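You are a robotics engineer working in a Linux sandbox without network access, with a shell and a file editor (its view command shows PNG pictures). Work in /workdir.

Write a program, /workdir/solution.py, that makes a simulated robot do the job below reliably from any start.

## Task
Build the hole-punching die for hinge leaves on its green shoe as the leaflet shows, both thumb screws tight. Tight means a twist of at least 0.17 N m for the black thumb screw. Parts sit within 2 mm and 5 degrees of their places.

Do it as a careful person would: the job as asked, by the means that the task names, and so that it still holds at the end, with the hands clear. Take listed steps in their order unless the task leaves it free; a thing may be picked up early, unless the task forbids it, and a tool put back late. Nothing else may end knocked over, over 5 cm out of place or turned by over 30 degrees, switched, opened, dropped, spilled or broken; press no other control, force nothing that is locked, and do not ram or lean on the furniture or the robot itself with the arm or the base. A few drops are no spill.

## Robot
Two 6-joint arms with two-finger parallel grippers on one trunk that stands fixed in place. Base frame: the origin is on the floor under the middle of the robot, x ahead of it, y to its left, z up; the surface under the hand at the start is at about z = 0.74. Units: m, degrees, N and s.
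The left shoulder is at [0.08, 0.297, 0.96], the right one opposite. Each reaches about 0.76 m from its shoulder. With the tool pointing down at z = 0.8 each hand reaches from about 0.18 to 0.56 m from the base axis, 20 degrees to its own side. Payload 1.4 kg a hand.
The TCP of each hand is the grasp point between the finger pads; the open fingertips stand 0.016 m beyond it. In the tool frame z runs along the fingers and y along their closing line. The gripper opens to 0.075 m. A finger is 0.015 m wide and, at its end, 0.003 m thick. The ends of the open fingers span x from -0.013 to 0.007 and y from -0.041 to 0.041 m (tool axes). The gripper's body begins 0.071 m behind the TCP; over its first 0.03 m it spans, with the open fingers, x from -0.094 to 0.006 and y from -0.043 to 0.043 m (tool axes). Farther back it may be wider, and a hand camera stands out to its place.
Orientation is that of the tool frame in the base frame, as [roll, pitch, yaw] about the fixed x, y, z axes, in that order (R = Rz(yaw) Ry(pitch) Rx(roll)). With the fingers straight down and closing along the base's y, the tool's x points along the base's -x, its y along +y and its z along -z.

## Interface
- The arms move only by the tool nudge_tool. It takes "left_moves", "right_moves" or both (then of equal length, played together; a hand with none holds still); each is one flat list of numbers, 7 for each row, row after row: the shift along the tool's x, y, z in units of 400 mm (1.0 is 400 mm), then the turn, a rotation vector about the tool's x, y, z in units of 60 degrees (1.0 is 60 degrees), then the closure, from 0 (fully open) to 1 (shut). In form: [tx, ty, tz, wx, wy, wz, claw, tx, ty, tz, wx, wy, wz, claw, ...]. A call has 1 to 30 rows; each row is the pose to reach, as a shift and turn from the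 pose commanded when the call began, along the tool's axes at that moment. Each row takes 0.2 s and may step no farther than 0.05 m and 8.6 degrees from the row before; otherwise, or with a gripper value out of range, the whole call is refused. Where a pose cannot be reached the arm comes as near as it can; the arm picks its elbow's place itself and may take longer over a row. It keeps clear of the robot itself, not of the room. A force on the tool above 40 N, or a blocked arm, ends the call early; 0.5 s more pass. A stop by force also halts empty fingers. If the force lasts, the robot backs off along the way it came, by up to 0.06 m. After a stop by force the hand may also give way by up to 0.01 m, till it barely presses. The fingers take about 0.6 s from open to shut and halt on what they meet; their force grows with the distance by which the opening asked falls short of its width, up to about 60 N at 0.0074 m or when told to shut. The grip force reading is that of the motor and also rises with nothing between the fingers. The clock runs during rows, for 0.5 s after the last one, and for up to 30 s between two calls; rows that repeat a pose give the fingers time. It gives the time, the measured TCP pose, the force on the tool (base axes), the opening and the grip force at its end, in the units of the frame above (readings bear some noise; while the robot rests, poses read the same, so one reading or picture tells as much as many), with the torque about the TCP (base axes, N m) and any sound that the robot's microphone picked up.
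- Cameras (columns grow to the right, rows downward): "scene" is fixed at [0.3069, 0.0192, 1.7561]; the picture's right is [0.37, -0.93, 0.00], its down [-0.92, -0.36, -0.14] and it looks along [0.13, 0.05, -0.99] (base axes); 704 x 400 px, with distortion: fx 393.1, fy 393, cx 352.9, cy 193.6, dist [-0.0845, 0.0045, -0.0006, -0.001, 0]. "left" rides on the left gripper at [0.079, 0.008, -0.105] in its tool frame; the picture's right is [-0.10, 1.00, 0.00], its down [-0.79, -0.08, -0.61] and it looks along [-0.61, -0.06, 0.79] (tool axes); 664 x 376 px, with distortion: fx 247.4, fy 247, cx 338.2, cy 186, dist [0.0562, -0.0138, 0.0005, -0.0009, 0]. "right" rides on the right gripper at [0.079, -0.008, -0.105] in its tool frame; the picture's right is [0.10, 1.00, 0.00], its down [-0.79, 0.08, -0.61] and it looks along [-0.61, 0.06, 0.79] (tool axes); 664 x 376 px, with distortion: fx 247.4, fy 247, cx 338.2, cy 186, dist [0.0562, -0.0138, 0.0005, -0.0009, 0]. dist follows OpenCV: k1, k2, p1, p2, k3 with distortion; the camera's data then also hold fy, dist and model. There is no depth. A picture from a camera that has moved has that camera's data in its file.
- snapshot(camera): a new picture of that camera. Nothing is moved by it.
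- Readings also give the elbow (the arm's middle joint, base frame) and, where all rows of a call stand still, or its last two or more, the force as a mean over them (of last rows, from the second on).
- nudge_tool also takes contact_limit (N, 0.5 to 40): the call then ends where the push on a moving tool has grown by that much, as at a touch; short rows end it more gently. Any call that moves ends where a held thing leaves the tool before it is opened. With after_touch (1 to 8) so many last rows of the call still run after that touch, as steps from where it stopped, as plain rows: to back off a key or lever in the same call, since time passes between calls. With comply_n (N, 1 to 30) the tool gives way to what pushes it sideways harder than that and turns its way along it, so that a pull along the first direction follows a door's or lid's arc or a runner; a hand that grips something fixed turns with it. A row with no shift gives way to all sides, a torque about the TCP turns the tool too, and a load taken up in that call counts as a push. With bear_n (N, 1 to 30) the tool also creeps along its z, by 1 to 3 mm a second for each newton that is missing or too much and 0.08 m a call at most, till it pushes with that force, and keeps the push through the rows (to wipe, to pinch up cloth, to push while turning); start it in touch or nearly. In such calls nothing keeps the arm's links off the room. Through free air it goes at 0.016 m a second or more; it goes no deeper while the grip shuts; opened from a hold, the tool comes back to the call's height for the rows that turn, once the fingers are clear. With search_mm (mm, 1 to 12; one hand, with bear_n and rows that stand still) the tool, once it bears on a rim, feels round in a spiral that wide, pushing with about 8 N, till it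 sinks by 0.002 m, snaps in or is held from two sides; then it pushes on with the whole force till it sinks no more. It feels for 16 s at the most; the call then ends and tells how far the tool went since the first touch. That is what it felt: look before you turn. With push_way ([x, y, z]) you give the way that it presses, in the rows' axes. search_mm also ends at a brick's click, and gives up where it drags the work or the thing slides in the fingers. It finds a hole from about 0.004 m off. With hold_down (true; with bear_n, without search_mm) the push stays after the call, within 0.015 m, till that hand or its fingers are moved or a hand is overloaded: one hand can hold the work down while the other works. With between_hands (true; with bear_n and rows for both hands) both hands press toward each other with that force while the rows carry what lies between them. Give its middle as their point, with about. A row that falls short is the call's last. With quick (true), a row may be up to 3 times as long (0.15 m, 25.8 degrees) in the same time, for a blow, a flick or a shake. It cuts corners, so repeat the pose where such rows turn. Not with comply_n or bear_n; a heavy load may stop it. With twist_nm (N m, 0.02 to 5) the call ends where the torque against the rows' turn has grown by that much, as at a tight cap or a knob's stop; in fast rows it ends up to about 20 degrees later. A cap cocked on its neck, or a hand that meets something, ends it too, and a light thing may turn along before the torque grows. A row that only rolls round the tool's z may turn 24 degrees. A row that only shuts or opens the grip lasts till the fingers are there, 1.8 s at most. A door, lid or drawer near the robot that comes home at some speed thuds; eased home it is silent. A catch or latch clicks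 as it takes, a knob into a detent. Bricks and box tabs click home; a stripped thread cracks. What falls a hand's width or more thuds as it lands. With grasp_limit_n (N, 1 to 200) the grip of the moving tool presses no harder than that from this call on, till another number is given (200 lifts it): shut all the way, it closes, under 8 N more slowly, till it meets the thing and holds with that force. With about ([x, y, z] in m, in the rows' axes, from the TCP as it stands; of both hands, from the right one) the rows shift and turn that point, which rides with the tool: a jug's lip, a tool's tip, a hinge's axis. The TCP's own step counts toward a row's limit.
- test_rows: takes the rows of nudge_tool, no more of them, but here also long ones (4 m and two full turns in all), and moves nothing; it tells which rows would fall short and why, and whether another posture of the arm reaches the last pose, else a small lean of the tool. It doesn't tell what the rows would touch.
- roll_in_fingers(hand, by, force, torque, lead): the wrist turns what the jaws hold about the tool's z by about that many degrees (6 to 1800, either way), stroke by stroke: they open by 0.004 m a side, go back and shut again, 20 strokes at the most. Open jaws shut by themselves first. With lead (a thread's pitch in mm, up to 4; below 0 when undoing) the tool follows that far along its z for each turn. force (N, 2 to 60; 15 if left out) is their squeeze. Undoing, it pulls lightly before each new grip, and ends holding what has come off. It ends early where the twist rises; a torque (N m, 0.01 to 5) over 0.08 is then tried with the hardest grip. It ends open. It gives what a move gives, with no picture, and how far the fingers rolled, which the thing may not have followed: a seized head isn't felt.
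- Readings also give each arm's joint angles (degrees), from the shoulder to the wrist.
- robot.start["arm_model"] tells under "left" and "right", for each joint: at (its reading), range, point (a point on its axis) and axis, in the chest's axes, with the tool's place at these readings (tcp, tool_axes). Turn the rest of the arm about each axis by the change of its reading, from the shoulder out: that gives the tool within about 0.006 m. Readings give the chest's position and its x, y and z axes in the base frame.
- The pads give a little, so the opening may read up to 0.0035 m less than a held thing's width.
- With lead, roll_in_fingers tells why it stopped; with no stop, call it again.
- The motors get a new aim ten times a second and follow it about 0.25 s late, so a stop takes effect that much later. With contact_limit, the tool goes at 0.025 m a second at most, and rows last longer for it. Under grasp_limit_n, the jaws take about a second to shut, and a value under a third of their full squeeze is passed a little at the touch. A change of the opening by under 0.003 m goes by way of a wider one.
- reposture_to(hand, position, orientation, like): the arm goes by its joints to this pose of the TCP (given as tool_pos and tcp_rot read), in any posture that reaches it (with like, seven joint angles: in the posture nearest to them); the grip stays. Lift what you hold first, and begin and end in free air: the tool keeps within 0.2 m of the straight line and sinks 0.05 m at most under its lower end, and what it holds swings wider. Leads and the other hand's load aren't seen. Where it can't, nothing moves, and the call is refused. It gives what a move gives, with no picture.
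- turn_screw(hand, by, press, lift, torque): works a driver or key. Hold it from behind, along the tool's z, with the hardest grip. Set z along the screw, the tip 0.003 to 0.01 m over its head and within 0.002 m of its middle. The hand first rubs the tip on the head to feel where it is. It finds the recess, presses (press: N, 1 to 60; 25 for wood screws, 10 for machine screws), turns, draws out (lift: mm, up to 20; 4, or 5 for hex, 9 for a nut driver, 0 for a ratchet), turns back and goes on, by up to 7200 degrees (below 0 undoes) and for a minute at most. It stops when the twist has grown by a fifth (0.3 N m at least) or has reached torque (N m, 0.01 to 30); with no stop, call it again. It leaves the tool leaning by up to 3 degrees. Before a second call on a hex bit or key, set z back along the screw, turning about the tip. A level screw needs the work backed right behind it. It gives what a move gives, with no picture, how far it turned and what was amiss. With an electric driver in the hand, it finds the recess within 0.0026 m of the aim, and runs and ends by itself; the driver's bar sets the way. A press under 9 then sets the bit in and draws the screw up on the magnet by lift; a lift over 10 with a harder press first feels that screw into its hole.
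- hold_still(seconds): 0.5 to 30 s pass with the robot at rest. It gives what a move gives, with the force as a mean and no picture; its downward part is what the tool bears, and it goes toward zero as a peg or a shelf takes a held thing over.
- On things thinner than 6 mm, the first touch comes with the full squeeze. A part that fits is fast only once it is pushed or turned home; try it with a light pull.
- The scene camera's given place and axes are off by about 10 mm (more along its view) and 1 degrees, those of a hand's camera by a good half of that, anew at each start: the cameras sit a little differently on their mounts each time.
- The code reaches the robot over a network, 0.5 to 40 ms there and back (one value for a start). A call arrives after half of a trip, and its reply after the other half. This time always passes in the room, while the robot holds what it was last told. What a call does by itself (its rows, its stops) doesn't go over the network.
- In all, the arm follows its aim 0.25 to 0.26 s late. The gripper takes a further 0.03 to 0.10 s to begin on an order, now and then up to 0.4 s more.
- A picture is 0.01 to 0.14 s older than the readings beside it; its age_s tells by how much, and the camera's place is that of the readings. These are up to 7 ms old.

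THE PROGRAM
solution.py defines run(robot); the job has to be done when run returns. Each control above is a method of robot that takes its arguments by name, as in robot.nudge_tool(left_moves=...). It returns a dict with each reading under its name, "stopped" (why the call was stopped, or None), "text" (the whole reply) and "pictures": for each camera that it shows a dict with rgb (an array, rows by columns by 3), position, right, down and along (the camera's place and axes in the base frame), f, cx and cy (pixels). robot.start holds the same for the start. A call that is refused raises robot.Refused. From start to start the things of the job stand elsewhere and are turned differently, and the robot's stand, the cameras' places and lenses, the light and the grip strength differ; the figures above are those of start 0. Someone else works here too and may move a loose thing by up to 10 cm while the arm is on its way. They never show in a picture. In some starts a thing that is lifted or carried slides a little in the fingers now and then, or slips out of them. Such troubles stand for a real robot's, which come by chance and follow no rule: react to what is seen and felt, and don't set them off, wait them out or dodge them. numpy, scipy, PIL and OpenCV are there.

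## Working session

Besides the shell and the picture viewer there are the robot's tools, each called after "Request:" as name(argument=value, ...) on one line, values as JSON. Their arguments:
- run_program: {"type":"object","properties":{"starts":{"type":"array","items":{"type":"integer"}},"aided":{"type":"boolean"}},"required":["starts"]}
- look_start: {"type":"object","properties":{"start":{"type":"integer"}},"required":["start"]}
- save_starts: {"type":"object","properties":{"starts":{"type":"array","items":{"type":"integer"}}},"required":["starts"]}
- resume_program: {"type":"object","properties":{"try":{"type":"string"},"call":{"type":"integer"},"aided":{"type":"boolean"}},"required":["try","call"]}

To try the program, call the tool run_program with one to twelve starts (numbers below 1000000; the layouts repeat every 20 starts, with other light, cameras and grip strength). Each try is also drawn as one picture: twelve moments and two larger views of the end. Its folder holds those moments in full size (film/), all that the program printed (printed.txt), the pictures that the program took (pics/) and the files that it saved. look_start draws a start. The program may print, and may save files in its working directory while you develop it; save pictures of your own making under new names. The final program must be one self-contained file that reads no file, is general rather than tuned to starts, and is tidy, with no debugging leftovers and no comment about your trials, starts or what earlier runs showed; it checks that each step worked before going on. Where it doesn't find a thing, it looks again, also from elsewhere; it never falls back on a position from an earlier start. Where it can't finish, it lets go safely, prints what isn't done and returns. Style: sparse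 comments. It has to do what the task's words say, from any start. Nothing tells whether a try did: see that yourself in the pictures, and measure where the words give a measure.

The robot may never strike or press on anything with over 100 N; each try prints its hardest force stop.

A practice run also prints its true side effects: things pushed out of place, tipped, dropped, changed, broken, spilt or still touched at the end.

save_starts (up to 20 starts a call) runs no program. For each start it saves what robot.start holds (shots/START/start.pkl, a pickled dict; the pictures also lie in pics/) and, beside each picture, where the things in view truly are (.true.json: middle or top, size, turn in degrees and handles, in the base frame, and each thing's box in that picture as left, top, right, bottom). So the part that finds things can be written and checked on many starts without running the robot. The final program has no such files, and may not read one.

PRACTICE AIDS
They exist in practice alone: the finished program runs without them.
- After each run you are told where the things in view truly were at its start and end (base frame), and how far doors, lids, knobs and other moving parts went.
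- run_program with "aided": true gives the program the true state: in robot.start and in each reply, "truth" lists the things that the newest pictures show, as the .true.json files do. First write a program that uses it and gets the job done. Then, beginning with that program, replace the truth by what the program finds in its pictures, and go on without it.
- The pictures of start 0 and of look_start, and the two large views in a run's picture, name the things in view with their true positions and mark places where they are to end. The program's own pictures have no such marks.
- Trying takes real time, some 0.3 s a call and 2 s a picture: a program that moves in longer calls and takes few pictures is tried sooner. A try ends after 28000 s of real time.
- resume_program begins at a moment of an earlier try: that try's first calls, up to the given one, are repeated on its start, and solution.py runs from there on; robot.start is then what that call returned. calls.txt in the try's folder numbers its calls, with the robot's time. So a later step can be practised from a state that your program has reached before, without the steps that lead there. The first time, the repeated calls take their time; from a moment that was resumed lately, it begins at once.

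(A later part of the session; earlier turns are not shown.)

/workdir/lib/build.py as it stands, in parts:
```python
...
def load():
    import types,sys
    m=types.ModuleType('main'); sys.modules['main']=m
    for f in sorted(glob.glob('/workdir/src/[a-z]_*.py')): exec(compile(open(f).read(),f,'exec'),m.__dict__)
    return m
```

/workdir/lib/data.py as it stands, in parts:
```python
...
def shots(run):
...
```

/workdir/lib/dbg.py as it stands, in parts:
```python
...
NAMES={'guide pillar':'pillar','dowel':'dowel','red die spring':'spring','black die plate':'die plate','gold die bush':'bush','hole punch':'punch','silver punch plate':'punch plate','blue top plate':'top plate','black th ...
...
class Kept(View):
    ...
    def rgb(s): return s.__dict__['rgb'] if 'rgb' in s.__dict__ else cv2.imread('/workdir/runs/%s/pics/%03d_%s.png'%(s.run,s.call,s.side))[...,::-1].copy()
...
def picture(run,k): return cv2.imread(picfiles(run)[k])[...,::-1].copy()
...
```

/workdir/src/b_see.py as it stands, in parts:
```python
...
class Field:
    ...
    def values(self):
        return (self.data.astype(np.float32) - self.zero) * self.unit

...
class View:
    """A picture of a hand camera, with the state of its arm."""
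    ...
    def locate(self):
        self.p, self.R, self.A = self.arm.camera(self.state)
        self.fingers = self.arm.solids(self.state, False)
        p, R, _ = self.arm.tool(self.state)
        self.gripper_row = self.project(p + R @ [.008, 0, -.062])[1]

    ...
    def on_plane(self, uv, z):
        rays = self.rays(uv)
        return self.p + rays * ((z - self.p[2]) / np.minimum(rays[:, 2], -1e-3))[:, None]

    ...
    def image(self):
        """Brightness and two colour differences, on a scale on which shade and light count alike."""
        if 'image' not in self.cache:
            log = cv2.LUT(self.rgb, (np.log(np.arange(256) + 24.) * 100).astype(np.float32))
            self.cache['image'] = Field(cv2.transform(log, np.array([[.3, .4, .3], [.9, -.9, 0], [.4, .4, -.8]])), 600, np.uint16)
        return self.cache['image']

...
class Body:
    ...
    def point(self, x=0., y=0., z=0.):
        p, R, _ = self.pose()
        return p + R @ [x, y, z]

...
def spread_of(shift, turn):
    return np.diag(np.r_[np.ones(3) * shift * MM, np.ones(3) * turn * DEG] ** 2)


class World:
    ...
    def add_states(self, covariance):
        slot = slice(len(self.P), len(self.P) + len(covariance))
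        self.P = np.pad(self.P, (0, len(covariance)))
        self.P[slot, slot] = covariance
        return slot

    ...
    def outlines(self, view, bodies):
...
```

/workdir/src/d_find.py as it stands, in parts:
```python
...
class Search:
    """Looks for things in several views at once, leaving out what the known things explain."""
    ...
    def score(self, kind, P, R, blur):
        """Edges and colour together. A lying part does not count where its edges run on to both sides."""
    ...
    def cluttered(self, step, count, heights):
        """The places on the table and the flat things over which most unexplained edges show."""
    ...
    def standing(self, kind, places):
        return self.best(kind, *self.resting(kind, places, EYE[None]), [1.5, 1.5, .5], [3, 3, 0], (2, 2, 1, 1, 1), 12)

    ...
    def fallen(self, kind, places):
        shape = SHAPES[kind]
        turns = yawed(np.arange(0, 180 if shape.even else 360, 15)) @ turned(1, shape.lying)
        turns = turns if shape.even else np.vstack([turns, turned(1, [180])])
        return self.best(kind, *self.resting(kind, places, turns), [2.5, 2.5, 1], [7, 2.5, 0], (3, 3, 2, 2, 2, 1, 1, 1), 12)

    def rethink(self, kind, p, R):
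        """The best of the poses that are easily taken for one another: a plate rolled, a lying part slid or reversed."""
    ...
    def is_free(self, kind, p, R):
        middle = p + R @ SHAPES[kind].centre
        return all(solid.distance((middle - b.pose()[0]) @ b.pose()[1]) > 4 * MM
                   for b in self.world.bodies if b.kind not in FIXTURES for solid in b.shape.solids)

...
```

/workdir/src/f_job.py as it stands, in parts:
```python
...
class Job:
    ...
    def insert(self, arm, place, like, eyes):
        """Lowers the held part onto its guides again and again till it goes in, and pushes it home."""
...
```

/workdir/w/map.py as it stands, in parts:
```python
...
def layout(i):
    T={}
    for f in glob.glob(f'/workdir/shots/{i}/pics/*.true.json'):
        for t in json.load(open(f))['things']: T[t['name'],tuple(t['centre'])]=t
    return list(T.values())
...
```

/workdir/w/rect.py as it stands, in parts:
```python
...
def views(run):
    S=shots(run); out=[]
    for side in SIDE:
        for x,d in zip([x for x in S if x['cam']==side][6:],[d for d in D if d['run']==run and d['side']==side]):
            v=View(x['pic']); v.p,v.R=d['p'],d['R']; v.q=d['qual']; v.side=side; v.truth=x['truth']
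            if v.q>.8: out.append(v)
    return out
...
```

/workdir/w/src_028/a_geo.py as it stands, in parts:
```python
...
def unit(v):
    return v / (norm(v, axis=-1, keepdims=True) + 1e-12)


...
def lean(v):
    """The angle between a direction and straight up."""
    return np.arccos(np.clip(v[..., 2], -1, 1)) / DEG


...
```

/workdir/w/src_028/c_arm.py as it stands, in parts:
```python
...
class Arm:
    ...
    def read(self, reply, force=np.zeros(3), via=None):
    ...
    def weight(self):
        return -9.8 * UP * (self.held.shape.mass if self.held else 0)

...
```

```bash
cd /workdir; cp -r src w/src_029; cat > w/ds.py <<'EOF'
# sets of views from the logs, as still worlds
import sys; sys.path.insert(0,'/workdir/w')
from map import *
class Still:
    def __init__(s,world,k,opening):
        s.k=k; s.state=None; s.opening=opening; s.name=k['side']; s.e=np.zeros(6); s.world=world
        s.slot=world.add_states(spread_of(.5,.12)); world.arms.append(s)
    def correct(s,c): s.e+=c[s.slot]
    def camera(s,state=None):
        A=np.zeros((6,len(s.world.P))); A[:,s.slot]=np.eye(6); return s.k['p']+s.e[:3],rot(s.e[3:])@s.k['R'],A
    def tool(s,state=None): return s.k['tool'][0],s.k['tool'][1],None
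    def solids(s,state=None,whole=True):
        p,R=s.k['tool']
        return [] if whole else [(solid,p+R[:,1]*sign*s.opening/2,R) for sign in (1,-1) for solid in FINGER_SOLIDS[sign]]
    def wander(s,*a): pass
def sets(run,least=2):
    log=pickle.load(open(f'/workdir/runs/{run}/log.pkl','rb')); shots={r['shot']:r for n,k,r in log if 'shot' in r}; out=[]; cur=[]
    for n,k,r in log+[('x',{},{})]:
        if n=='note' and 'view' in k: cur.append(k['view'])
        elif cur:
            if len(cur)>=least: out.append([dict(v,opening=shots[v['call']][v['side']+'_grip_width'],truth=shots[v['call']].get('truth') or [],run=run) for v in cur])
            cur=[]
    return out
def still(S,skip=lambda b:False):
    w=World(); views=[]
    for k,p,R in S[-1]['bodies']:
        b=w.add(k,p,R,.3,.2)
        if skip(b): w.bodies.remove(b)
    for k in S:
        v=View(dict(rgb=picture(k['run'],k['call']),f=k['focal'][0],fy=k['focal'][1],cx=k['centre'][0],cy=k['centre'][1],dist=k['dist']),Still(w,k,k['opening'])); v.tag=k['tag']; views.append(v)
    return w,views
def truths(S):
    L=layout(int(S[0]['run'].split('start')[1])%20); pil=min([t['centre'] for t in L if t['name']=='guide pillar'],key=lambda c:c[1]); sh=np.array([pil[0]-.03,pil[1]-.295,.762])
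    _,p,R=[b for b in S[-1]['bodies'] if b[0]=='shoe'][0]
    T={(t['name'],tuple(np.round(t['centre'],2))):t for k in S for t in k['truth']}
    return [(NAMES[t['name']],p+R@(np.array(t['centre'])-sh),t['tilt']) for t in T.values() if t['name'] in NAMES]
if __name__=='__main__':
    for run in sorted(glob.glob('/workdir/runs/029_*')):
        run=os.path.basename(run); A=sets(run); S=A[0]
        w,V=still(S); med=[]
        for v in V:
            sm=cv2.GaussianBlur(v.image.values(),(0,0),.8); g=np.sqrt(sum((cv2.Sobel(sm,-1,*d,scale=1/8)**2).sum(2) for d in ((1,0),(0,1))))
            med.append(np.percentile(g[:int(v.gripper_row)],[25,50]))
        med=np.array(med); side=np.array([v.arm.name=='left' for v in V])
        print(run,[len(s) for s in A if len(s)>2],'L',med[side].mean(0).round(2),med[side].std(0).round(2),'R',med[~side].mean(0).round(2),'rgb',np.median(V[0].rgb.reshape(-1,3),0),len(truths(S)))
EOF
python w/ds.py
```

```text
Traceback (most recent call last):
  File "/workdir/w/ds.py", line 39, in <module>
    run=os.path.basename(run); A=sets(run); S=A[0]
                                 ~~~~^^^^^
  File "/workdir/w/ds.py", line 21, in sets
    if len(cur)>=least: out.append([dict(v,opening=shots[v['call']][v['side']+'_grip_width'],truth=shots[v['call']].get('truth') or [],run=run) for v in cur])
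                                                   ~~~~~~~~~~~~~~~~^^^^^^^^^^^^^^^^^^^^^^^^^
KeyError: 'right_grip_width'
```

```bash
cd /workdir; python - <<'EOF'
import re
s=open('w/ds.py').read()
s=s.replace("shots={r['shot']:r for n,k,r in log if 'shot' in r}; out=[]; cur=[]","shots={}; last={}; out=[]; cur=[]\n    for n,k,r in log:\n        last={**last,**{a:b for a,b in r.items() if 'grip_width' in a}}\n        if 'shot' in r: shots[r['shot']]={**last,**r}")
open('w/ds.py','w').write(s)
EOF
python w/ds.py
```

```text
029_start40 [12, 4] L [0.61 0.99] [0.03 0.07] R [0.58 0.97] rgb [63. 79. 77.] 17
029_start41 [12, 4, 4, 4, 4, 4, 4, 4] L [0.58 0.96] [0.03 0.06] R [0.57 0.97] rgb [86. 91. 86.] 17
029_start43 [12, 4] L [0.62 0.96] [0.02 0.03] R [0.58 0.99] rgb [64. 71. 68.] 17
029_start44 [12, 3, 4, 3, 4, 4, 3, 4, 4, 4, 3, 4, 3, 4, 4, 4, 4, 4, 4, 3, 3, 3, 3, 3, 3, 3, 3] L [0.65 1.08] [0.05 0.08] R [0.55 1.02] rgb [ 92. 105.  99.] 17
029_start46 [12] L [0.55 0.85] [0.02 0.04] R [0.53 0.88] rgb [64. 76. 73.] 16
029_start47 [12, 4] L [0.58 0.95] [0.01 0.04] R [0.55 0.93] rgb [72. 83. 81.] 16
029_start51 [12] L [0.61 0.95] [0.03 0.05] R [0.56 0.95] rgb [71. 80. 81.] 16
029_start52 [12] L [0.58 0.9 ] [0.02 0.04] R [0.54 0.98] rgb [67. 78. 76.] 16
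029_start53 [12, 4] L [0.56 0.9 ] [0.04 0.06] R [0.58 0.97] rgb [62. 68. 66.] 16
029_start57 [12, 4, 4, 4, 4, 4, 4, 4, 4, 4, 4, 4, 4, 4, 3, 3, 3, 3, 3, 3, 3, 3, 4, 4, 3, 3, 4, 3, 3, 3, 3, 4, 3, 3] L [0.59 0.97] [0.03 0.06] R [0.56 0.98] rgb [85. 86. 80.] 16
029_start58 [12] L [0.55 0.88] [0.01 0.03] R [0.53 0.93] rgb [85. 87. 83.] 17
029_start59 [12, 4, 4, 4, 4, 3, 4] L [0.56 0.9 ] [0.03 0.06] R [0.57 0.96] rgb [72. 82. 81.] 16
```

```bash
cd /workdir; cat > w/ds1.py <<'EOF'
import sys; sys.path.insert(0,'/workdir/w')
from ds import *
def one(a):
    run,i=a; S=sets(run)[i]; T=truths(sets(run)[0]) if float(S[0]['tag'].split('t')[-1])<100 else truths(S)
    w,V=still(S); out=[]
    near=lambda k,m:[t for t in T if t[0]==k and norm(t[1]-m)<.007]
    for b in list(w.bodies):
        if b.shape.round:
            m=b.point(*b.shape.centre); seated=abs(m-w.all('shoe')[0].p)[0]<.01 and abs(m-w.all('shoe')[0].p)[1]<.08
            if not seated and not near(b.kind,m) and not (b.kind=='screw' and lean(b.R[:,2])<8): w.bodies.remove(b)
            elif not seated and min(norm(v.p-m) for v in V)<.45: out.append((b.kind,b.p,b.R,'real',0))
    if len(V)==12: s=Search(w,V)
    else:
        mid=np.mean([v.on_plane([[338,110]],TABLE)[0] for v in V],0); s=Search(w,V,mid,(.16,.17))
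    A=s.cluttered(3*MM,9000,(.008,.018,.036)); B=s.cluttered(5*MM,800,(.006,))
    for k in ('dowel','punch','screw','bush','pillar','spring'):
        for f in s.standing(k,A)[:3]+s.fallen(k,B)[:4]:
            if f[0]>.15 and s.is_free(*f[1:]):
                sc,_,p,R=s.rethink(*f[1:]); m=p+R@SHAPES[k].centre
                t=[t for t in T if norm(t[1]-m)<.03 and SHAPES[t[0]].round and not any(norm(b.point(*b.shape.centre)-t[1])<.007 for b in w.bodies)]
                out.append((k,p,R,'ghost' if not t else 'new' if near(k,m) and abs(near(k,m)[0][2]-min(lean(R[:,2]),180-lean(R[:,2])))<15 and R[2,2]>-.5 else 'confused',sc))
    return run,i,out
if __name__=='__main__':
    import multiprocessing
    A=[]
    for run in sorted(glob.glob('/workdir/runs/029_*')):
        run=os.path.basename(run); S=sets(run); idx=[i for i,s in enumerate(S) if len(s)>2]
        A+=[(run,i) for i in (idx if len(idx)<12 else idx[:6]+idx[6::2])]
    print(len(A),flush=True)
    with multiprocessing.Pool(2) as P: R=P.map(one,A,1)
    pickle.dump(R,open('/workdir/w/ds1.pkl','wb'))
    import collections; print(collections.Counter((c[0],c[3],lean(c[2][:,2])>45) for r in R for c in r[2]))
EOF
time python w/ds1.py
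```

```text
64
Counter({('pillar', 'ghost', np.True_): 236, ('punch', 'ghost', np.True_): 234, ('dowel', 'ghost', np.True_): 224, ('dowel', 'ghost', np.False_): 148, ('pillar', 'ghost', np.False_): 146, ('screw', 'ghost', np.True_): 126, ('screw', 'real', np.False_): 117, ('punch', 'real', np.False_): 108, ('bush', 'real', np.False_): 87, ('punch', 'ghost', np.False_): 84, ('spring', 'real', np.False_): 74, ('pillar', 'real', np.False_): 63, ('bush', 'ghost', np.True_): 48, ('dowel', 'real', np.False_): 37, ('screw', 'ghost', np.False_): 35, ('bush', 'ghost', np.False_): 22, ('dowel', 'confused', np.True_): 20, ('pillar', 'new', np.True_): 20, ('punch', 'confused', np.True_): 16, ('punch', 'new', np.False_): 11, ('punch', 'real', np.True_): 9, ('dowel', 'confused', np.False_): 9, ('screw', 'confused', np.True_): 6, ('screw', 'new', np.False_): 3, ('spring', 'ghost', np.True_): 3, ('punch', 'confused', np.False_): 1, ('spring', 'ghost', np.False_): 1, ('spring', 'confused', np.True_): 1, ('pillar', 'confused', np.False_): 1})
real	7m8.239s
user	13m33.650s
sys	0m9.504s
```

```bash
cd /workdir; cat > w/ds2.py <<'EOF'
import sys; sys.path.insert(0,'/workdir/w')
from ds import *
import copy
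def raw(o):
    v=o.view; k=np.arange(-10,11)*.5
    line=o.uv[:,None]+o.normal[:,None]*k[:,None]; al=(o.normal[:,::-1]*[.8,-.8])[:,None]
    a,b,c=v.image.at(line),v.image.at(line+al),v.image.at(line-al)
    prof=a/2+(b+c)/4; slope=prof[:,2:]-prof[:,:-2]; tang=(b-c)[:,1:-1]/1.6
    L=(o.X-o.origin)@o.body.R; eye=(v.p-o.origin)@o.body.R; st=o.step@o.body.R
    return dict(slope=slope.astype(np.float16),tang=tang.astype(np.float16),L=L.astype(np.float32),step=st.astype(np.float32),eye=eye,w=o.weight.astype(np.float32),normal=o.normal.astype(np.float32),uv=o.uv.astype(np.float32),share=v.shares.get(o.body,0),tag=v.tag)
def one(r):
    run,i,C=r; S=sets(run)[i]; w,V=still(S); out=[]
    real=[c for c in C if c[3]=='real']
    w.bodies=[b for b in w.bodies if not b.shape.round or any(norm(c[1]-b.p)<1e-6 for c in real) or (abs(b.p-w.all('shoe')[0].p)[:2]<[.01,.08]).all()]
    for kind,p,R,label,sc in C:
        P=w.P.copy(); old=[(b,b.p.copy(),b.R.copy()) for b in w.bodies]; keep_=list(w.bodies)
        if label=='real':
            w.bodies=[b for b in w.bodies if norm(b.p-p)>1e-6]
            for v in V: v.locate()
            sc=Search(w,[v for v in V if norm(v.p-p)<.6],p,(.05,.05)).score(kind,p[None],R[None],1)[0]
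        b=w.add(kind,p,R,[1.5,1.5,.7],1.5)
        for v in V: v.shares={}
        w.fit(V,[b])
        out.append(dict(run=run,set=i,kind=kind,p=b.p,R=b.R,label=label,score=sc,n=len(V),views=[raw(o) for v in V for o in w.outlines(v,[b])]))
        w.bodies=keep_; w.P=P
        for x,xp,xR in old: x.p,x.R=xp,xR
        for v in V: v.arm.e[:]=0
    return out
if __name__=='__main__':
    import multiprocessing
    R=pickle.load(open('/workdir/w/ds1.pkl','rb'))
    with multiprocessing.Pool(2) as P: O=sum(P.map(one,R,1),[])
    pickle.dump(O,open('/workdir/w/ds2.pkl','wb')); print(len(O))
EOF
time python w/ds2.py; ls -la w/ds2.pkl
```

```text
1890
-rw-r--r-- 1 agent agent 85544589 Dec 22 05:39 w/ds2.pkl
real	2m22.519s
user	4m30.992s
sys	0m4.807s
```

```bash
cd /workdir; cat > w/ds3.py <<'EOF'
import sys; sys.path.insert(0,'/workdir/w')
from ds import *
O=pickle.load(open('/workdir/w/ds2.pkl','rb'))
k=np.arange(-8,9)*.5
def point(v,c=7,width=.9,radius=2,orient=0,pool=0):
    s=v['slope'].astype(np.float32); t=v['tang'].astype(np.float32)
    if pool:
        d=norm(v['uv'][:,None]-v['uv'],axis=2); n=v['normal']@v['normal'].T; W=np.exp(-(d/pool)**2)*n*(abs(n)>.8)*(norm(v['L'][:,None]-v['L'],axis=2)<.006)
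        Wp,Wn=np.maximum(W,0),np.minimum(W,0); tot=abs(W).sum(1)[:,None,None]
        s=(np.einsum('ij,jkc->ikc',Wp,s)+np.einsum('ij,jkc->ikc',Wn,s[:,::-1]))/tot
    g=norm(s,axis=2); peaks=(g[:,1:-1]>=g[:,:-2])&(g[:,1:-1]>g[:,2:])
    sc=np.sqrt(g[:,1:-1])*peaks*np.exp(-(k/radius)**2)*(abs(k)<=radius); i=np.arange(len(g)); j=sc.argmax(1)
    a,b,cc=g[i,j],g[i,j+1],g[i,j+2]; off=k[j]+.25*np.clip((a-cc)/np.minimum(a-2*b+cc,-1e-6),-1,1); b=b*(sc[i,j]>0)
    tt=norm(t[i,j+1],axis=1)
    return b**2/(b**2+c**2+(orient*tt)**2)*np.exp(-(off/width)**2)
def sectors(o,v):
    L=v['L']; e=unit(v['eye'][:2]); lat=(e[0]*L[:,1]-e[1]*L[:,0])/norm(L[:,:2],axis=1); top=L[:,2]>SHAPES[o['kind']].height/2
    end=np.maximum(1-lat**2*1.3,0)*(abs(v['step'][:,2])<1e-5)*(abs(L[:,2]/SHAPES[o['kind']].height-.5)>.4)
    return np.array([np.maximum(lat,0)**2,np.maximum(-lat,0)**2,end*top,end*~top])*v['w']
def feats(o,prior=1.5,**kw):
    tot,wt=np.zeros(4),np.zeros(4); alls=[]
    for v in o['views']:
        e=point(v,**kw); S=sectors(o,v); tot+=S@e; wt+=S.sum(1); alls.append((e@v['w'],v['w'].sum()))
    if not alls: return None
    a=np.array(alls); mean=a[:,0].sum()/a[:,1].sum()
    return mean,(tot+prior*mean)/(wt+prior),wt,(a[:,0]/a[:,1]).max()
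good=[o for o in O if o['label'] in('real','new') and o['views'] and (o['kind']!='pillar' or o['label']=='real')]
bad=[o for o in O if o['label']=='ghost' and o['views']]
def report(name,f):
    g=np.array([f(o) for o in good]); b=np.array([f(o) for o in bad]); q=np.percentile(g,[1,3,10,50])
    print('%-34s real pct'%name,q.round(2),'ghosts above',[(b>x).sum() for x in q],'ghost 99/max',np.percentile(b,[90,99,100]).round(2))
    return g,b
if __name__=='__main__':
    print(len(good),len(bad))
    report('score',lambda o:o['score']); report('maxshare',lambda o:max(v['share'] for v in o['views']))
    for kw in (dict(),dict(c=3),dict(c=3,orient=2),dict(c=2,orient=3),dict(c=2,orient=3,width=1.2),dict(c=2,orient=2,pool=3)):
        F={id(o):feats(o,**kw) for o in good+bad}
        print(kw)
        report(' mean',lambda o:F[id(o)][0]); report(' min',lambda o:F[id(o)][1].min()); report(' geo',lambda o:F[id(o)][1].prod()**.25)
        report(' minend',lambda o:F[id(o)][1][2:].min()); report(' top',lambda o:F[id(o)][1][2])
EOF
time python w/ds3.py
```

```text
349 1264
score                              real pct [0.01 0.14 0.2  0.38] ghosts above [np.int64(1264), np.int64(1263), np.int64(906), np.int64(137)] ghost 99/max [0.39 0.51 0.56]
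maxshare                           real pct [0.42 0.47 0.55 0.72] ghosts above [np.int64(566), np.int64(373), np.int64(221), np.int64(64)] ghost 99/max [0.63 0.9  0.97]
{}
 mean                              real pct [0.38 0.42 0.48 0.66] ghosts above [np.int64(372), np.int64(277), np.int64(158), np.int64(44)] ghost 99/max [0.51 0.82 0.95]
 min                               real pct [0.26 0.32 0.38 0.58] ghosts above [np.int64(164), np.int64(83), np.int64(53), np.int64(14)] ghost 99/max [0.27 0.67 0.95]
 geo                               real pct [0.41 0.45 0.49 0.66] ghosts above [np.int64(130), np.int64(93), np.int64(60), np.int64(17)] ghost 99/max [0.41 0.71 0.95]
 minend                            real pct [0.31 0.34 0.44 0.63] ghosts above [np.int64(156), np.int64(107), np.int64(49), np.int64(16)] ghost 99/max [0.33 0.68 0.95]
 top                               real pct [0.33 0.4  0.52 0.7 ] ghosts above [np.int64(305), np.int64(188), np.int64(87), np.int64(29)] ghost 99/max [0.46 0.78 0.95]
{'c': 3}
 mean                              real pct [0.5  0.55 0.62 0.75] ghosts above [np.int64(296), np.int64(187), np.int64(106), np.int64(38)] ghost 99/max [0.6  0.86 0.98]
 min                               real pct [0.32 0.41 0.5  0.69] ghosts above [np.int64(286), np.int64(115), np.int64(51), np.int64(15)] ghost 99/max [0.41 0.73 0.98]
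 geo                               real pct [0.51 0.58 0.63 0.76] ghosts above [np.int64(141), np.int64(70), np.int64(40), np.int64(14)] ghost 99/max [0.52 0.79 0.98]
 minend                            real pct [0.35 0.43 0.58 0.74] ghosts above [np.int64(323), np.int64(148), np.int64(37), np.int64(14)] ghost 99/max [0.44 0.74 0.98]
 top                               real pct [0.38 0.46 0.62 0.8 ] ghosts above [np.int64(448), np.int64(270), np.int64(71), np.int64(16)] ghost 99/max [0.56 0.83 0.98]
{'c': 3, 'orient': 2}
 mean                              real pct [0.4  0.43 0.48 0.63] ghosts above [np.int64(338), np.int64(263), np.int64(166), np.int64(49)] ghost 99/max [0.51 0.8  0.97]
 min                               real pct [0.24 0.31 0.39 0.56] ghosts above [np.int64(148), np.int64(65), np.int64(35), np.int64(13)] ghost 99/max [0.26 0.56 0.97]
 geo                               real pct [0.4  0.44 0.5  0.65] ghosts above [np.int64(125), np.int64(82), np.int64(45), np.int64(16)] ghost 99/max [0.4  0.68 0.97]
 minend                            real pct [0.28 0.35 0.43 0.6 ] ghosts above [np.int64(154), np.int64(77), np.int64(39), np.int64(14)] ghost 99/max [0.31 0.6  0.97]
 top                               real pct [0.32 0.4  0.48 0.73] ghosts above [np.int64(259), np.int64(148), np.int64(84), np.int64(17)] ghost 99/max [0.42 0.75 0.97]
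{'c': 2, 'orient': 3}
 mean                              real pct [0.35 0.37 0.43 0.58] ghosts above [np.int64(411), np.int64(354), np.int64(220), np.int64(58)] ghost 99/max [0.49 0.77 0.96]
 min                               real pct [0.22 0.26 0.33 0.48] ghosts above [np.int64(150), np.int64(85), np.int64(39), np.int64(18)] ghost 99/max [0.23 0.5  0.96]
 geo                               real pct [0.35 0.38 0.45 0.6 ] ghosts above [np.int64(156), np.int64(109), np.int64(52), np.int64(17)] ghost 99/max [0.37 0.64 0.96]
 minend                            real pct [0.25 0.3  0.37 0.53] ghosts above [np.int64(162), np.int64(95), np.int64(46), np.int64(14)] ghost 99/max [0.27 0.56 0.96]
 top                               real pct [0.29 0.36 0.44 0.69] ghosts above [np.int64(271), np.int64(151), np.int64(79), np.int64(18)] ghost 99/max [0.38 0.73 0.96]
{'c': 2, 'orient': 3, 'width': 1.2}
 mean                              real pct [0.4  0.42 0.47 0.62] ghosts above [np.int64(411), np.int64(363), np.int64(224), np.int64(57)] ghost 99/max [0.53 0.79 0.97]
 min                               real pct [0.26 0.3  0.38 0.53] ghosts above [np.int64(136), np.int64(84), np.int64(39), np.int64(18)] ghost 99/max [0.27 0.58 0.97]
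 geo                               real pct [0.4  0.44 0.49 0.64] ghosts above [np.int64(133), np.int64(91), np.int64(54), np.int64(17)] ghost 99/max [0.41 0.67 0.97]
 minend                            real pct [0.3  0.36 0.41 0.58] ghosts above [np.int64(139), np.int64(74), np.int64(49), np.int64(15)] ghost 99/max [0.31 0.6  0.97]
 top                               real pct [0.37 0.43 0.51 0.73] ghosts above [np.int64(212), np.int64(134), np.int64(70), np.int64(14)] ghost 99/max [0.44 0.75 0.97]
{'c': 2, 'orient': 2, 'pool': 3}
 mean                              real pct [0.37 0.44 0.49 0.65] ghosts above [np.int64(440), np.int64(264), np.int64(176), np.int64(53)] ghost 99/max [0.52 0.83 0.98]
 min                               real pct [0.23 0.3  0.36 0.56] ghosts above [np.int64(187), np.int64(93), np.int64(47), np.int64(15)] ghost 99/max [0.26 0.57 0.98]
 geo                               real pct [0.39 0.43 0.51 0.65] ghosts above [np.int64(158), np.int64(96), np.int64(52), np.int64(18)] ghost 99/max [0.41 0.69 0.98]
 minend                            real pct [0.29 0.32 0.42 0.58] ghosts above [np.int64(168), np.int64(120), np.int64(51), np.int64(14)] ghost 99/max [0.31 0.64 0.98]
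 top                               real pct [0.31 0.33 0.45 0.72] ghosts above [np.int64(318), np.int64(273), np.int64(119), np.int64(23)] ghost 99/max [0.45 0.76 0.98]
real	0m24.974s
user	0m23.600s
sys	0m0.289s
```

```bash
cd /workdir; cat > w/ds4.py <<'EOF'
from ds3 import *
def feat2(o,prior=1.,**kw):
    tot,wt=np.zeros(4),np.zeros(4)
    for v in o['views']:
        e=point(v,**kw); S=sectors(o,v); tot+=S@e; wt+=S.sum(1)
    f=tot/(wt+prior)
    if o['p'][2]<.755 and o['R'][2,2]>.9 and o['kind'] in('dowel','pillar') and o['label']!='ghost': f[3]=f[2]
    return f,wt
for kw in (dict(c=4,orient=2),dict(c=4,orient=1),dict(c=4,orient=0)):
  for prior in (1,3):
    F={id(o):feat2(o,prior,**kw) for o in good+bad}; print(kw,prior)
    report(' min',lambda o:F[id(o)][0].min()); g,b=report(' geo',lambda o:F[id(o)][0].prod()**.25);report(' harm',lambda o:1/(1/(F[id(o)][0]+1e-3)).mean())
F={id(o):feat2(o,1,c=4,orient=1) for o in good+bad}; val=lambda o:1/(1/(F[id(o)][0]+1e-3)).mean()
def line(o): return '%s %d %s %s lean %.0f sc %.2f val %.2f'%(o['run'][-2:],o['set'],o['kind'],(o['p']+o['R']@SHAPES[o['kind']].centre).round(3),lean(o['R'][:,2]),o['score'],val(o)),F[id(o)][0].round(2),F[id(o)][1].round(0),len(o['views'])
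for o in sorted(bad,key=val)[::-1][:30]: print(*line(o))
print()
for o in sorted(good,key=val)[:22]: print(*line(o))
EOF
cd w; python ds4.py | sed 's/np.int64//g'
```

```text
{'c': 4, 'orient': 2} 1
 min                               real pct [0.   0.   0.2  0.44] ghosts above [(1082), (1064), (17), (0)] ghost 99/max [0.1  0.21 0.34]
 geo                               real pct [0.   0.05 0.39 0.57] ghosts above [(1082), (983), (3), (0)] ghost 99/max [0.2  0.31 0.45]
 harm                              real pct [0.   0.01 0.36 0.55] ghosts above [(1085), (1061), (2), (0)] ghost 99/max [0.16 0.28 0.44]
{'c': 4, 'orient': 2} 3
 min                               real pct [0.   0.   0.12 0.33] ghosts above [(1082), (1064), (43), (0)] ghost 99/max [0.07 0.15 0.24]
 geo                               real pct [0.   0.04 0.3  0.48] ghosts above [(1082), (991), (3), (0)] ghost 99/max [0.16 0.24 0.35]
 harm                              real pct [0.   0.   0.25 0.47] ghosts above [(1088), (1059), (5), (0)] ghost 99/max [0.13 0.21 0.3 ]
{'c': 4, 'orient': 1} 1
 min                               real pct [0.   0.   0.26 0.51] ghosts above [(1082), (1060), (12), (0)] ghost 99/max [0.14 0.25 0.39]
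 geo                               real pct [0.   0.08 0.45 0.63] ghosts above [(1082), (979), (3), (0)] ghost 99/max [0.25 0.36 0.5 ]
 harm                              real pct [0.   0.01 0.41 0.62] ghosts above [(1087), (1059), (4), (0)] ghost 99/max [0.21 0.34 0.49]
{'c': 4, 'orient': 1} 3
 min                               real pct [0.   0.   0.15 0.39] ghosts above [(1082), (1061), (40), (0)] ghost 99/max [0.1  0.18 0.33]
 geo                               real pct [0.   0.06 0.35 0.54] ghosts above [(1082), (989), (3), (0)] ghost 99/max [0.2  0.29 0.39]
 harm                              real pct [0.   0.01 0.3  0.52] ghosts above [(1108), (1060), (4), (0)] ghost 99/max [0.16 0.27 0.37]
{'c': 4, 'orient': 0} 1
 min                               real pct [0.   0.01 0.3  0.57] ghosts above [(1082), (1058), (15), (0)] ghost 99/max [0.19 0.31 0.44]
 geo                               real pct [0.   0.09 0.49 0.67] ghosts above [(1082), (1017), (3), (0)] ghost 99/max [0.32 0.43 0.52]
 harm                              real pct [0.   0.03 0.46 0.67] ghosts above [(1092), (1055), (6), (0)] ghost 99/max [0.29 0.41 0.52]
{'c': 4, 'orient': 0} 3
 min                               real pct [0.   0.   0.18 0.43] ghosts above [(1082), (1059), (45), (0)] ghost 99/max [0.14 0.23 0.42]
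 geo                               real pct [0.   0.06 0.39 0.57] ghosts above [(1082), (1034), (2), (0)] ghost 99/max [0.25 0.33 0.45]
 harm                              real pct [0.   0.01 0.33 0.56] ghosts above [(1120), (1059), (5), (0)] ghost 99/max [0.22 0.32 0.45]
44 14 pillar [0.262 0.237 0.786] lean 2 sc 0.54 val 0.49 [0.73 0.47 0.39 0.45] [23. 23.  2.  2.] 1
44 16 pillar [0.262 0.236 0.787] lean 2 sc 0.55 val 0.45 [0.74 0.45 0.32 0.45] [23. 23.  2.  2.] 1
52 0 punch [0.203 0.1   0.76 ] lean 174 sc 0.35 val 0.43 [0.38 0.35 0.57 0.48] [29. 37.  9.  4.] 4
51 0 dowel [ 0.43  -0.313  0.753] lean 92 sc 0.46 val 0.42 [0.33 0.62 0.41 0.43] [ 1. 50.  2.  3.] 5
44 5 dowel [ 0.468 -0.304  0.753] lean 93 sc 0.48 val 0.41 [0.39 0.48 0.49 0.31] [27. 15.  2.  2.] 2
41 0 screw [0.381 0.158 0.76 ] lean 12 sc 0.17 val 0.40 [0.55 0.46 0.74 0.22] [31. 39.  8.  6.] 7
40 1 pillar [0.503 0.12  0.75 ] lean 100 sc 0.34 val 0.37 [0.51 0.49 0.31 0.28] [18. 46.  4.  5.] 3
59 108 dowel [ 0.481 -0.401  0.759] lean 7 sc 0.20 val 0.36 [0.27 0.29 0.45 0.56] [12. 11.  4.  3.] 1
44 20 dowel [ 0.205 -0.095  0.745] lean 91 sc 0.24 val 0.35 [0.29 0.38 0.32 0.46] [19. 19.  3.  2.] 3
44 16 screw [0.3   0.203 0.753] lean 70 sc 0.29 val 0.35 [0.55 0.38 0.42 0.22] [7. 7. 4. 1.] 1
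44 43 pillar [0.788 0.179 0.787] lean 2 sc 0.19 val 0.35 [0.22 0.42 0.33 0.63] [55. 62.  3.  4.] 3
44 16 pillar [0.26  0.225 0.786] lean 2 sc 0.51 val 0.34 [0.57 0.25 0.38 0.29] [24. 23.  2.  1.] 1
44 0 dowel [ 0.533 -0.282  0.753] lean 85 sc 0.40 val 0.34 [0.2  0.56 0.36 0.44] [ 3. 41.  3.  4.] 5
44 0 screw [0.433 0.304 0.761] lean 164 sc 0.20 val 0.34 [0.3  0.28 0.32 0.53] [41. 19. 15.  3.] 4
57 0 pillar [ 0.489 -0.464  0.786] lean 8 sc 0.26 val 0.33 [0.53 0.43 0.19 0.37] [34. 33.  3.  4.] 2
47 104 pillar [0.465 0.131 0.748] lean 93 sc 0.29 val 0.33 [0.3  0.31 0.32 0.39] [36. 62.  5.  1.] 3
43 1 dowel [ 0.25  -0.066  0.758] lean 1 sc 0.25 val 0.33 [0.38 0.32 0.24 0.44] [36. 36.  5.  6.] 3
57 66 pillar [0.498 0.079 0.865] lean 3 sc 0.20 val 0.33 [0.35 0.19 0.37 0.71] [70. 50.  4.  3.] 2
52 0 dowel [ 0.33  -0.337  0.751] lean 91 sc 0.38 val 0.32 [0.53 0.26 0.24 0.4 ] [31.  3.  2.  2.] 3
44 7 punch [0.435 0.303 0.759] lean 177 sc 0.40 val 0.32 [0.3  0.35 0.37 0.27] [15. 23.  7.  3.] 2
44 0 pillar [ 0.256 -0.526  0.744] lean 90 sc 0.35 val 0.32 [0.85 0.45 0.15 0.36] [29. 28.  2.  2.] 1
43 0 dowel [0.386 0.066 0.758] lean 6 sc 0.27 val 0.31 [0.29 0.31 0.24 0.53] [16. 19.  6.  6.] 5
44 14 dowel [0.43  0.304 0.745] lean 91 sc 0.40 val 0.31 [0.36 0.39 0.22 0.33] [17. 23.  2.  2.] 2
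47 0 dowel [ 0.375 -0.184  0.753] lean 94 sc 0.41 val 0.31 [0.32 0.63 0.19 0.34] [ 4. 42.  2.  3.] 4
58 0 pillar [ 0.583 -0.504  0.786] lean 2 sc 0.21 val 0.31 [0.21 0.51 0.43 0.26] [19. 19.  2.  2.] 1
52 0 punch [0.207 0.103 0.76 ] lean 7 sc 0.25 val 0.31 [0.27 0.24 0.33 0.45] [45. 40. 25.  4.] 4
57 66 dowel [ 0.408 -0.153  0.754] lean 80 sc 0.28 val 0.30 [0.5  0.56 0.15 0.39] [13. 35.  3.  1.] 3
44 14 dowel [0.259 0.236 0.758] lean 6 sc 0.29 val 0.30 [0.81 0.18 0.23 0.44] [8. 8. 1. 1.] 1
52 0 screw [0.239 0.2   0.758] lean 170 sc 0.28 val 0.30 [0.33 0.31 0.3  0.27] [27. 23. 10.  0.] 3
53 0 punch [ 0.179 -0.469  0.761] lean 4 sc 0.17 val 0.30 [0.34 0.25 0.38 0.24] [11. 10.  9.  1.] 1

41 0 pillar [0.529 0.428 0.794] lean 1 sc 0.15 val 0.00 [0.59 0.32 0.   0.  ] [12.  4.  0.  0.] 1
44 12 pillar [0.602 0.199 0.795] lean 0 sc 0.32 val 0.00 [0.71 0.86 0.   0.  ] [17. 18.  0.  0.] 1
57 2 screw [0.305 0.407 0.76 ] lean 0 sc 0.01 val 0.00 [0.05 0.65 0.   0.45] [0. 3. 0. 2.] 1
44 0 bush [ 0.706 -0.154  0.749] lean 0 sc 0.31 val 0.00 [0.   0.69 0.22 0.35] [0. 5. 0. 1.] 1
41 1 punch [0.541 0.036 0.765] lean 2 sc 0.17 val 0.00 [0.31 0.67 0.54 0.  ] [19. 22.  9.  0.] 2
53 1 punch [0.471 0.295 0.76 ] lean 1 sc 0.33 val 0.00 [0.44 0.45 0.68 0.  ] [40. 40. 29.  0.] 4
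53 0 punch [0.47  0.295 0.76 ] lean 2 sc 0.33 val 0.00 [0.49 0.55 0.67 0.  ] [34. 34. 34.  0.] 5
41 0 punch [0.541 0.037 0.765] lean 1 sc 0.22 val 0.00 [0.51 0.55 0.66 0.  ] [32. 32. 16.  0.] 4
41 37 punch [0.54  0.037 0.765] lean 1 sc 0.33 val 0.00 [0.63 0.62 0.66 0.  ] [52. 51. 21.  0.] 4
44 43 screw [0.469 0.032 0.76 ] lean 1 sc 0.13 val 0.00 [0.57 0.72 0.72 0.  ] [10. 16.  4.  0.] 2
47 0 punch [0.263 0.305 0.76 ] lean 13 sc 0.38 val 0.00 [0.72 0.72 0.79 0.  ] [6. 6. 7. 0.] 1
41 38 punch [0.542 0.036 0.765] lean 5 sc 0.34 val 0.02 [0.46 0.56 0.78 0.  ] [54. 54. 21.  0.] 4
57 2 spring [0.36  0.089 0.763] lean 1 sc 0.17 val 0.12 [0.09 0.43 0.05 0.78] [ 0. 20.  4.  5.] 1
43 1 punch [0.626 0.053 0.76 ] lean 1 sc 0.10 val 0.13 [0.33 0.37 0.27 0.04] [8. 7. 3. 1.] 1
57 0 punch [0.633 0.254 0.76 ] lean 5 sc 0.22 val 0.18 [0.31 0.43 0.7  0.06] [10.  9.  6.  1.] 1
44 0 bush [ 0.645 -0.177  0.749] lean 1 sc 0.35 val 0.19 [0.06 0.74 0.61 0.51] [0. 7. 2. 2.] 1
57 6 pillar [0.532 0.372 0.794] lean 1 sc 0.00 val 0.23 [0.79 0.55 0.14 0.14] [18. 16.  1.  0.] 1
59 0 punch [0.571 0.31  0.761] lean 4 sc 0.28 val 0.23 [0.34 0.55 0.68 0.09] [46. 47. 23.  4.] 4
44 10 screw [0.469 0.032 0.76 ] lean 1 sc 0.25 val 0.29 [0.75 0.77 0.11 0.54] [ 6. 19.  0.  2.] 1
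47 0 screw [0.508 0.111 0.764] lean 1 sc 0.33 val 0.31 [0.65 0.63 0.78 0.11] [41. 42. 22.  0.] 5
43 1 bush [ 0.412 -0.243  0.75 ] lean 1 sc 0.24 val 0.36 [0.44 0.38 0.24 0.48] [8. 7. 6. 2.] 1
53 1 punch [0.356 0.175 0.761] lean 1 sc 0.46 val 0.36 [0.61 0.65 0.62 0.16] [33. 31. 17.  2.] 2
```

```bash
cd /workdir; cat > w/ds5.py <<'EOF'
from ds3 import *
def feat3(o,cap=1.,pw=.4,foot=.45,**kw):
    tot,wt=np.zeros(4),np.zeros(4)
    for v in o['views']:
        key=str(kw)
        if key not in v: v[key]=point(v,**kw)
        e=v[key]; S=sectors(o,v); n=S.sum(1)+cap; tot+=S@e/n; wt+=S.sum(1)/n
    return (tot+pw*np.array([0,0,0,foot*(o['R'][2,2]>.9)]))/(wt+pw),wt
full=[o for o in good if len(o['views'])>=3]
def rep(name,f):
    g=np.array([f(o) for o in full]); b=np.array([f(o) for o in bad]); q=np.percentile(g,[1,3,10,50])
    print('%-44s real'%name,q.round(2),'ghosts above',[int((b>x).sum()) for x in q],'ghost',np.percentile(b,[90,99,100]).round(2))
H=lambda f:1/(1/(f+1e-3)).mean()
print(len(full))
for kw in (dict(c=4),dict(c=4,orient=1),dict(c=3,orient=1.5),dict(c=5,orient=1)):
  for cap,pw in ((1,.4),(3,.3),(3,.6),(8,.3)):
    rep(str((kw,cap,pw)),lambda o:H(feat3(o,cap,pw,**kw)[0]))
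F={id(o):feat3(o,3,.3,c=4,orient=1) for o in O if o['views']}; val=lambda o:H(F[id(o)][0])
def line(o): return '%s %d %s %s lean %.0f sc %.2f val %.2f'%(o['run'][-2:],o['set'],o['kind'],(o['p']+o['R']@SHAPES[o['kind']].centre).round(3),lean(o['R'][:,2]),o['score'],val(o)),F[id(o)][0].round(2),len(o['views'])
for o in sorted(bad,key=val)[::-1][:10]: print(*line(o))
print()
for o in sorted(full,key=val)[:12]: print(*line(o))
print()
for o in sorted([o for o in O if o['views'] and o['label']=='confused'],key=val)[::-1][:8]: print(*line(o))
print()
for o in sorted([o for o in O if o['views'] and o['label']in('new','real') and lean(o['R'][:,2])>45],key=val)[::-1]: print(*line(o))
EOF
cd w; python ds5.py
```

```text
231
({'c': 4}, 1, 0.4)                           real [0.45 0.49 0.51 0.62] ghosts above [4, 2, 1, 0] ghost [0.3  0.41 0.52]
({'c': 4}, 3, 0.3)                           real [0.45 0.48 0.51 0.62] ghosts above [4, 2, 0, 0] ghost [0.29 0.38 0.49]
({'c': 4}, 3, 0.6)                           real [0.39 0.44 0.47 0.56] ghosts above [2, 1, 0, 0] ghost [0.24 0.32 0.46]
({'c': 4}, 8, 0.3)                           real [0.4  0.45 0.48 0.59] ghosts above [2, 1, 0, 0] ghost [0.25 0.33 0.47]
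({'c': 4, 'orient': 1}, 1, 0.4)              real [0.41 0.44 0.48 0.59] ghosts above [5, 2, 0, 0] ghost [0.23 0.34 0.46]
({'c': 4, 'orient': 1}, 3, 0.3)              real [0.4  0.44 0.48 0.59] ghosts above [5, 0, 0, 0] ghost [0.23 0.32 0.44]
({'c': 4, 'orient': 1}, 3, 0.6)              real [0.36 0.4  0.44 0.54] ghosts above [1, 1, 0, 0] ghost [0.2  0.28 0.42]
({'c': 4, 'orient': 1}, 8, 0.3)              real [0.37 0.41 0.45 0.56] ghosts above [1, 1, 0, 0] ghost [0.21 0.28 0.43]
({'c': 3, 'orient': 1.5}, 1, 0.4)            real [0.38 0.43 0.47 0.58] ghosts above [4, 2, 0, 0] ghost [0.22 0.32 0.44]
({'c': 3, 'orient': 1.5}, 3, 0.3)            real [0.37 0.43 0.47 0.58] ghosts above [4, 2, 0, 0] ghost [0.22 0.31 0.44]
({'c': 3, 'orient': 1.5}, 3, 0.6)            real [0.36 0.39 0.43 0.54] ghosts above [1, 1, 0, 0] ghost [0.2  0.27 0.42]
({'c': 3, 'orient': 1.5}, 8, 0.3)            real [0.37 0.4  0.44 0.56] ghosts above [2, 1, 0, 0] ghost [0.21 0.27 0.43]
({'c': 5, 'orient': 1}, 1, 0.4)              real [0.39 0.42 0.45 0.57] ghosts above [5, 2, 0, 0] ghost [0.21 0.32 0.44]
({'c': 5, 'orient': 1}, 3, 0.3)              real [0.38 0.42 0.46 0.57] ghosts above [5, 1, 0, 0] ghost [0.21 0.31 0.42]
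({'c': 5, 'orient': 1}, 3, 0.6)              real [0.34 0.38 0.42 0.52] ghosts above [2, 1, 0, 0] ghost [0.18 0.26 0.4 ]
({'c': 5, 'orient': 1}, 8, 0.3)              real [0.35 0.39 0.43 0.54] ghosts above [1, 1, 0, 0] ghost [0.19 0.27 0.41]
44 14 pillar [0.262 0.237 0.786] lean 2 sc 0.54 val 0.44 [0.57 0.37 0.34 0.59] 1
41 0 screw [0.381 0.158 0.76 ] lean 12 sc 0.17 val 0.44 [0.49 0.47 0.67 0.29] 7
52 0 punch [0.203 0.1   0.76 ] lean 174 sc 0.35 val 0.41 [0.36 0.33 0.54 0.46] 4
51 0 dowel [ 0.43  -0.313  0.753] lean 92 sc 0.46 val 0.41 [0.32 0.59 0.39 0.41] 5
44 16 pillar [0.262 0.236 0.787] lean 2 sc 0.55 val 0.41 [0.58 0.35 0.28 0.59] 1
44 45 bush [0.486 0.291 0.75 ] lean 4 sc 0.20 val 0.36 [0.38 0.33 0.4  0.34] 2
44 5 dowel [ 0.468 -0.304  0.753] lean 93 sc 0.48 val 0.36 [0.35 0.37 0.45 0.29] 2
40 1 pillar [0.503 0.12  0.75 ] lean 100 sc 0.34 val 0.35 [0.45 0.48 0.3  0.27] 3
44 51 bush [0.487 0.293 0.749] lean 9 sc 0.18 val 0.34 [0.26 0.32 0.41 0.45] 2
44 43 pillar [0.788 0.179 0.787] lean 2 sc 0.19 val 0.34 [0.22 0.4  0.29 0.71] 3

59 0 punch [0.571 0.31  0.761] lean 4 sc 0.28 val 0.34 [0.32 0.51 0.63 0.2 ] 4
41 0 punch [0.535 0.229 0.744] lean 86 sc 0.57 val 0.38 [0.61 0.25 0.32 0.58] 5
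41 1 punch [0.535 0.228 0.745] lean 87 sc 0.43 val 0.39 [0.64 0.28 0.49 0.33] 4
43 0 dowel [0.528 0.124 0.767] lean 2 sc 0.17 val 0.42 [0.57 0.43 0.3  0.45] 5
41 1 dowel [0.528 0.317 0.766] lean 1 sc 0.41 val 0.42 [0.38 0.42 0.44 0.45] 4
57 6 punch [0.736 0.298 0.759] lean 2 sc 0.20 val 0.42 [0.37 0.33 0.48 0.61] 3
41 0 dowel [0.526 0.318 0.766] lean 3 sc 0.19 val 0.43 [0.42 0.43 0.43 0.45] 4
58 0 dowel [0.429 0.229 0.766] lean 1 sc 0.28 val 0.44 [0.37 0.41 0.58 0.45] 5
53 0 dowel [0.444 0.267 0.767] lean 2 sc 0.27 val 0.45 [0.37 0.46 0.52 0.45] 4
57 0 dowel [0.531 0.322 0.766] lean 2 sc 0.20 val 0.45 [0.41 0.5  0.44 0.45] 4
57 2 punch [0.736 0.298 0.759] lean 3 sc 0.27 val 0.45 [0.43 0.39 0.48 0.51] 3
57 0 dowel [0.531 0.277 0.766] lean 3 sc 0.23 val 0.46 [0.41 0.55 0.43 0.45] 4

57 1 dowel [0.633 0.254 0.757] lean 2 sc 0.25 val 0.42 [0.31 0.46 0.38 0.67] 2
57 59 dowel [0.736 0.298 0.757] lean 4 sc 0.19 val 0.39 [0.31 0.3  0.47 0.65] 4
57 53 dowel [0.736 0.298 0.756] lean 5 sc 0.19 val 0.39 [0.36 0.26 0.51 0.59] 4
57 3 dowel [0.736 0.299 0.757] lean 7 sc 0.20 val 0.37 [0.36 0.25 0.56 0.45] 4
57 1 punch [0.633 0.254 0.761] lean 175 sc 0.23 val 0.37 [0.29 0.29 0.46 0.51] 2
57 59 dowel [0.632 0.255 0.758] lean 3 sc 0.24 val 0.36 [0.27 0.38 0.32 0.64] 4
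57 2 dowel [0.736 0.298 0.757] lean 5 sc 0.18 val 0.35 [0.31 0.27 0.38 0.56] 3
57 53 dowel [0.632 0.254 0.757] lean 7 sc 0.24 val 0.34 [0.31 0.32 0.36 0.4 ] 4

58 0 punch [0.43  0.133 0.744] lean 86 sc 0.49 val 0.57 [0.5  0.61 0.59 0.59] 6
44 43 pillar [0.564 0.212 0.766] lean 91 sc 0.73 val 0.44 [0.48 0.57 0.31 0.48] 4
44 43 pillar [0.565 0.211 0.765] lean 90 sc 0.74 val 0.42 [0.5  0.58 0.34 0.35] 4
41 1 punch [0.535 0.228 0.745] lean 87 sc 0.43 val 0.39 [0.64 0.28 0.49 0.33] 4
44 45 pillar [0.564 0.211 0.764] lean 91 sc 0.67 val 0.39 [0.44 0.63 0.26 0.39] 3
41 0 punch [0.535 0.229 0.744] lean 86 sc 0.57 val 0.38 [0.61 0.25 0.32 0.58] 5
44 43 pillar [0.565 0.211 0.765] lean 91 sc 0.75 val 0.38 [0.49 0.6  0.33 0.26] 4
41 38 punch [0.535 0.228 0.745] lean 86 sc 0.24 val 0.35 [0.28 0.51 0.63 0.23] 2
44 43 pillar [0.565 0.211 0.765] lean 91 sc 0.75 val 0.34 [0.49 0.62 0.32 0.21] 4
41 37 punch [0.535 0.229 0.745] lean 86 sc 0.25 val 0.34 [0.22 0.38 0.59 0.34] 2
44 45 pillar [0.565 0.21  0.765] lean 90 sc 0.68 val 0.10 [0.51 0.6  0.2  0.03] 3
44 49 pillar [0.566 0.21  0.765] lean 90 sc 0.69 val 0.09 [0.49 0.6  0.23 0.03] 3
44 47 pillar [0.566 0.21  0.764] lean 90 sc 0.69 val 0.09 [0.48 0.62 0.19 0.03] 3
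44 49 pillar [0.566 0.21  0.765] lean 90 sc 0.70 val 0.09 [0.49 0.61 0.21 0.02] 3
44 47 pillar [0.566 0.211 0.765] lean 90 sc 0.69 val 0.08 [0.61 0.5  0.02 0.2 ] 3
44 45 pillar [0.566 0.21  0.764] lean 89 sc 0.68 val 0.08 [0.51 0.58 0.19 0.02] 3
44 51 pillar [0.566 0.21  0.764] lean 90 sc 0.69 val 0.07 [0.61 0.5  0.02 0.22] 3
44 45 pillar [0.566 0.21  0.764] lean 90 sc 0.69 val 0.07 [0.49 0.61 0.21 0.02] 3
44 49 pillar [0.565 0.211 0.765] lean 90 sc 0.66 val 0.07 [0.59 0.51 0.02 0.24] 3
44 51 pillar [0.565 0.211 0.765] lean 91 sc 0.69 val 0.06 [0.59 0.51 0.02 0.15] 3
44 47 pillar [0.566 0.21  0.765] lean 90 sc 0.69 val 0.06 [0.49 0.62 0.19 0.02] 3
44 51 pillar [0.565 0.211 0.765] lean 90 sc 0.70 val 0.06 [0.6  0.52 0.02 0.14] 3
44 51 pillar [0.566 0.21  0.765] lean 91 sc 0.69 val 0.05 [0.61 0.51 0.01 0.15] 3
44 47 pillar [0.566 0.21  0.764] lean 90 sc 0.69 val 0.05 [0.47 0.62 0.17 0.01] 3
44 49 pillar [0.566 0.211 0.764] lean 90 sc 0.69 val 0.04 [0.59 0.51 0.01 0.2 ] 3
```

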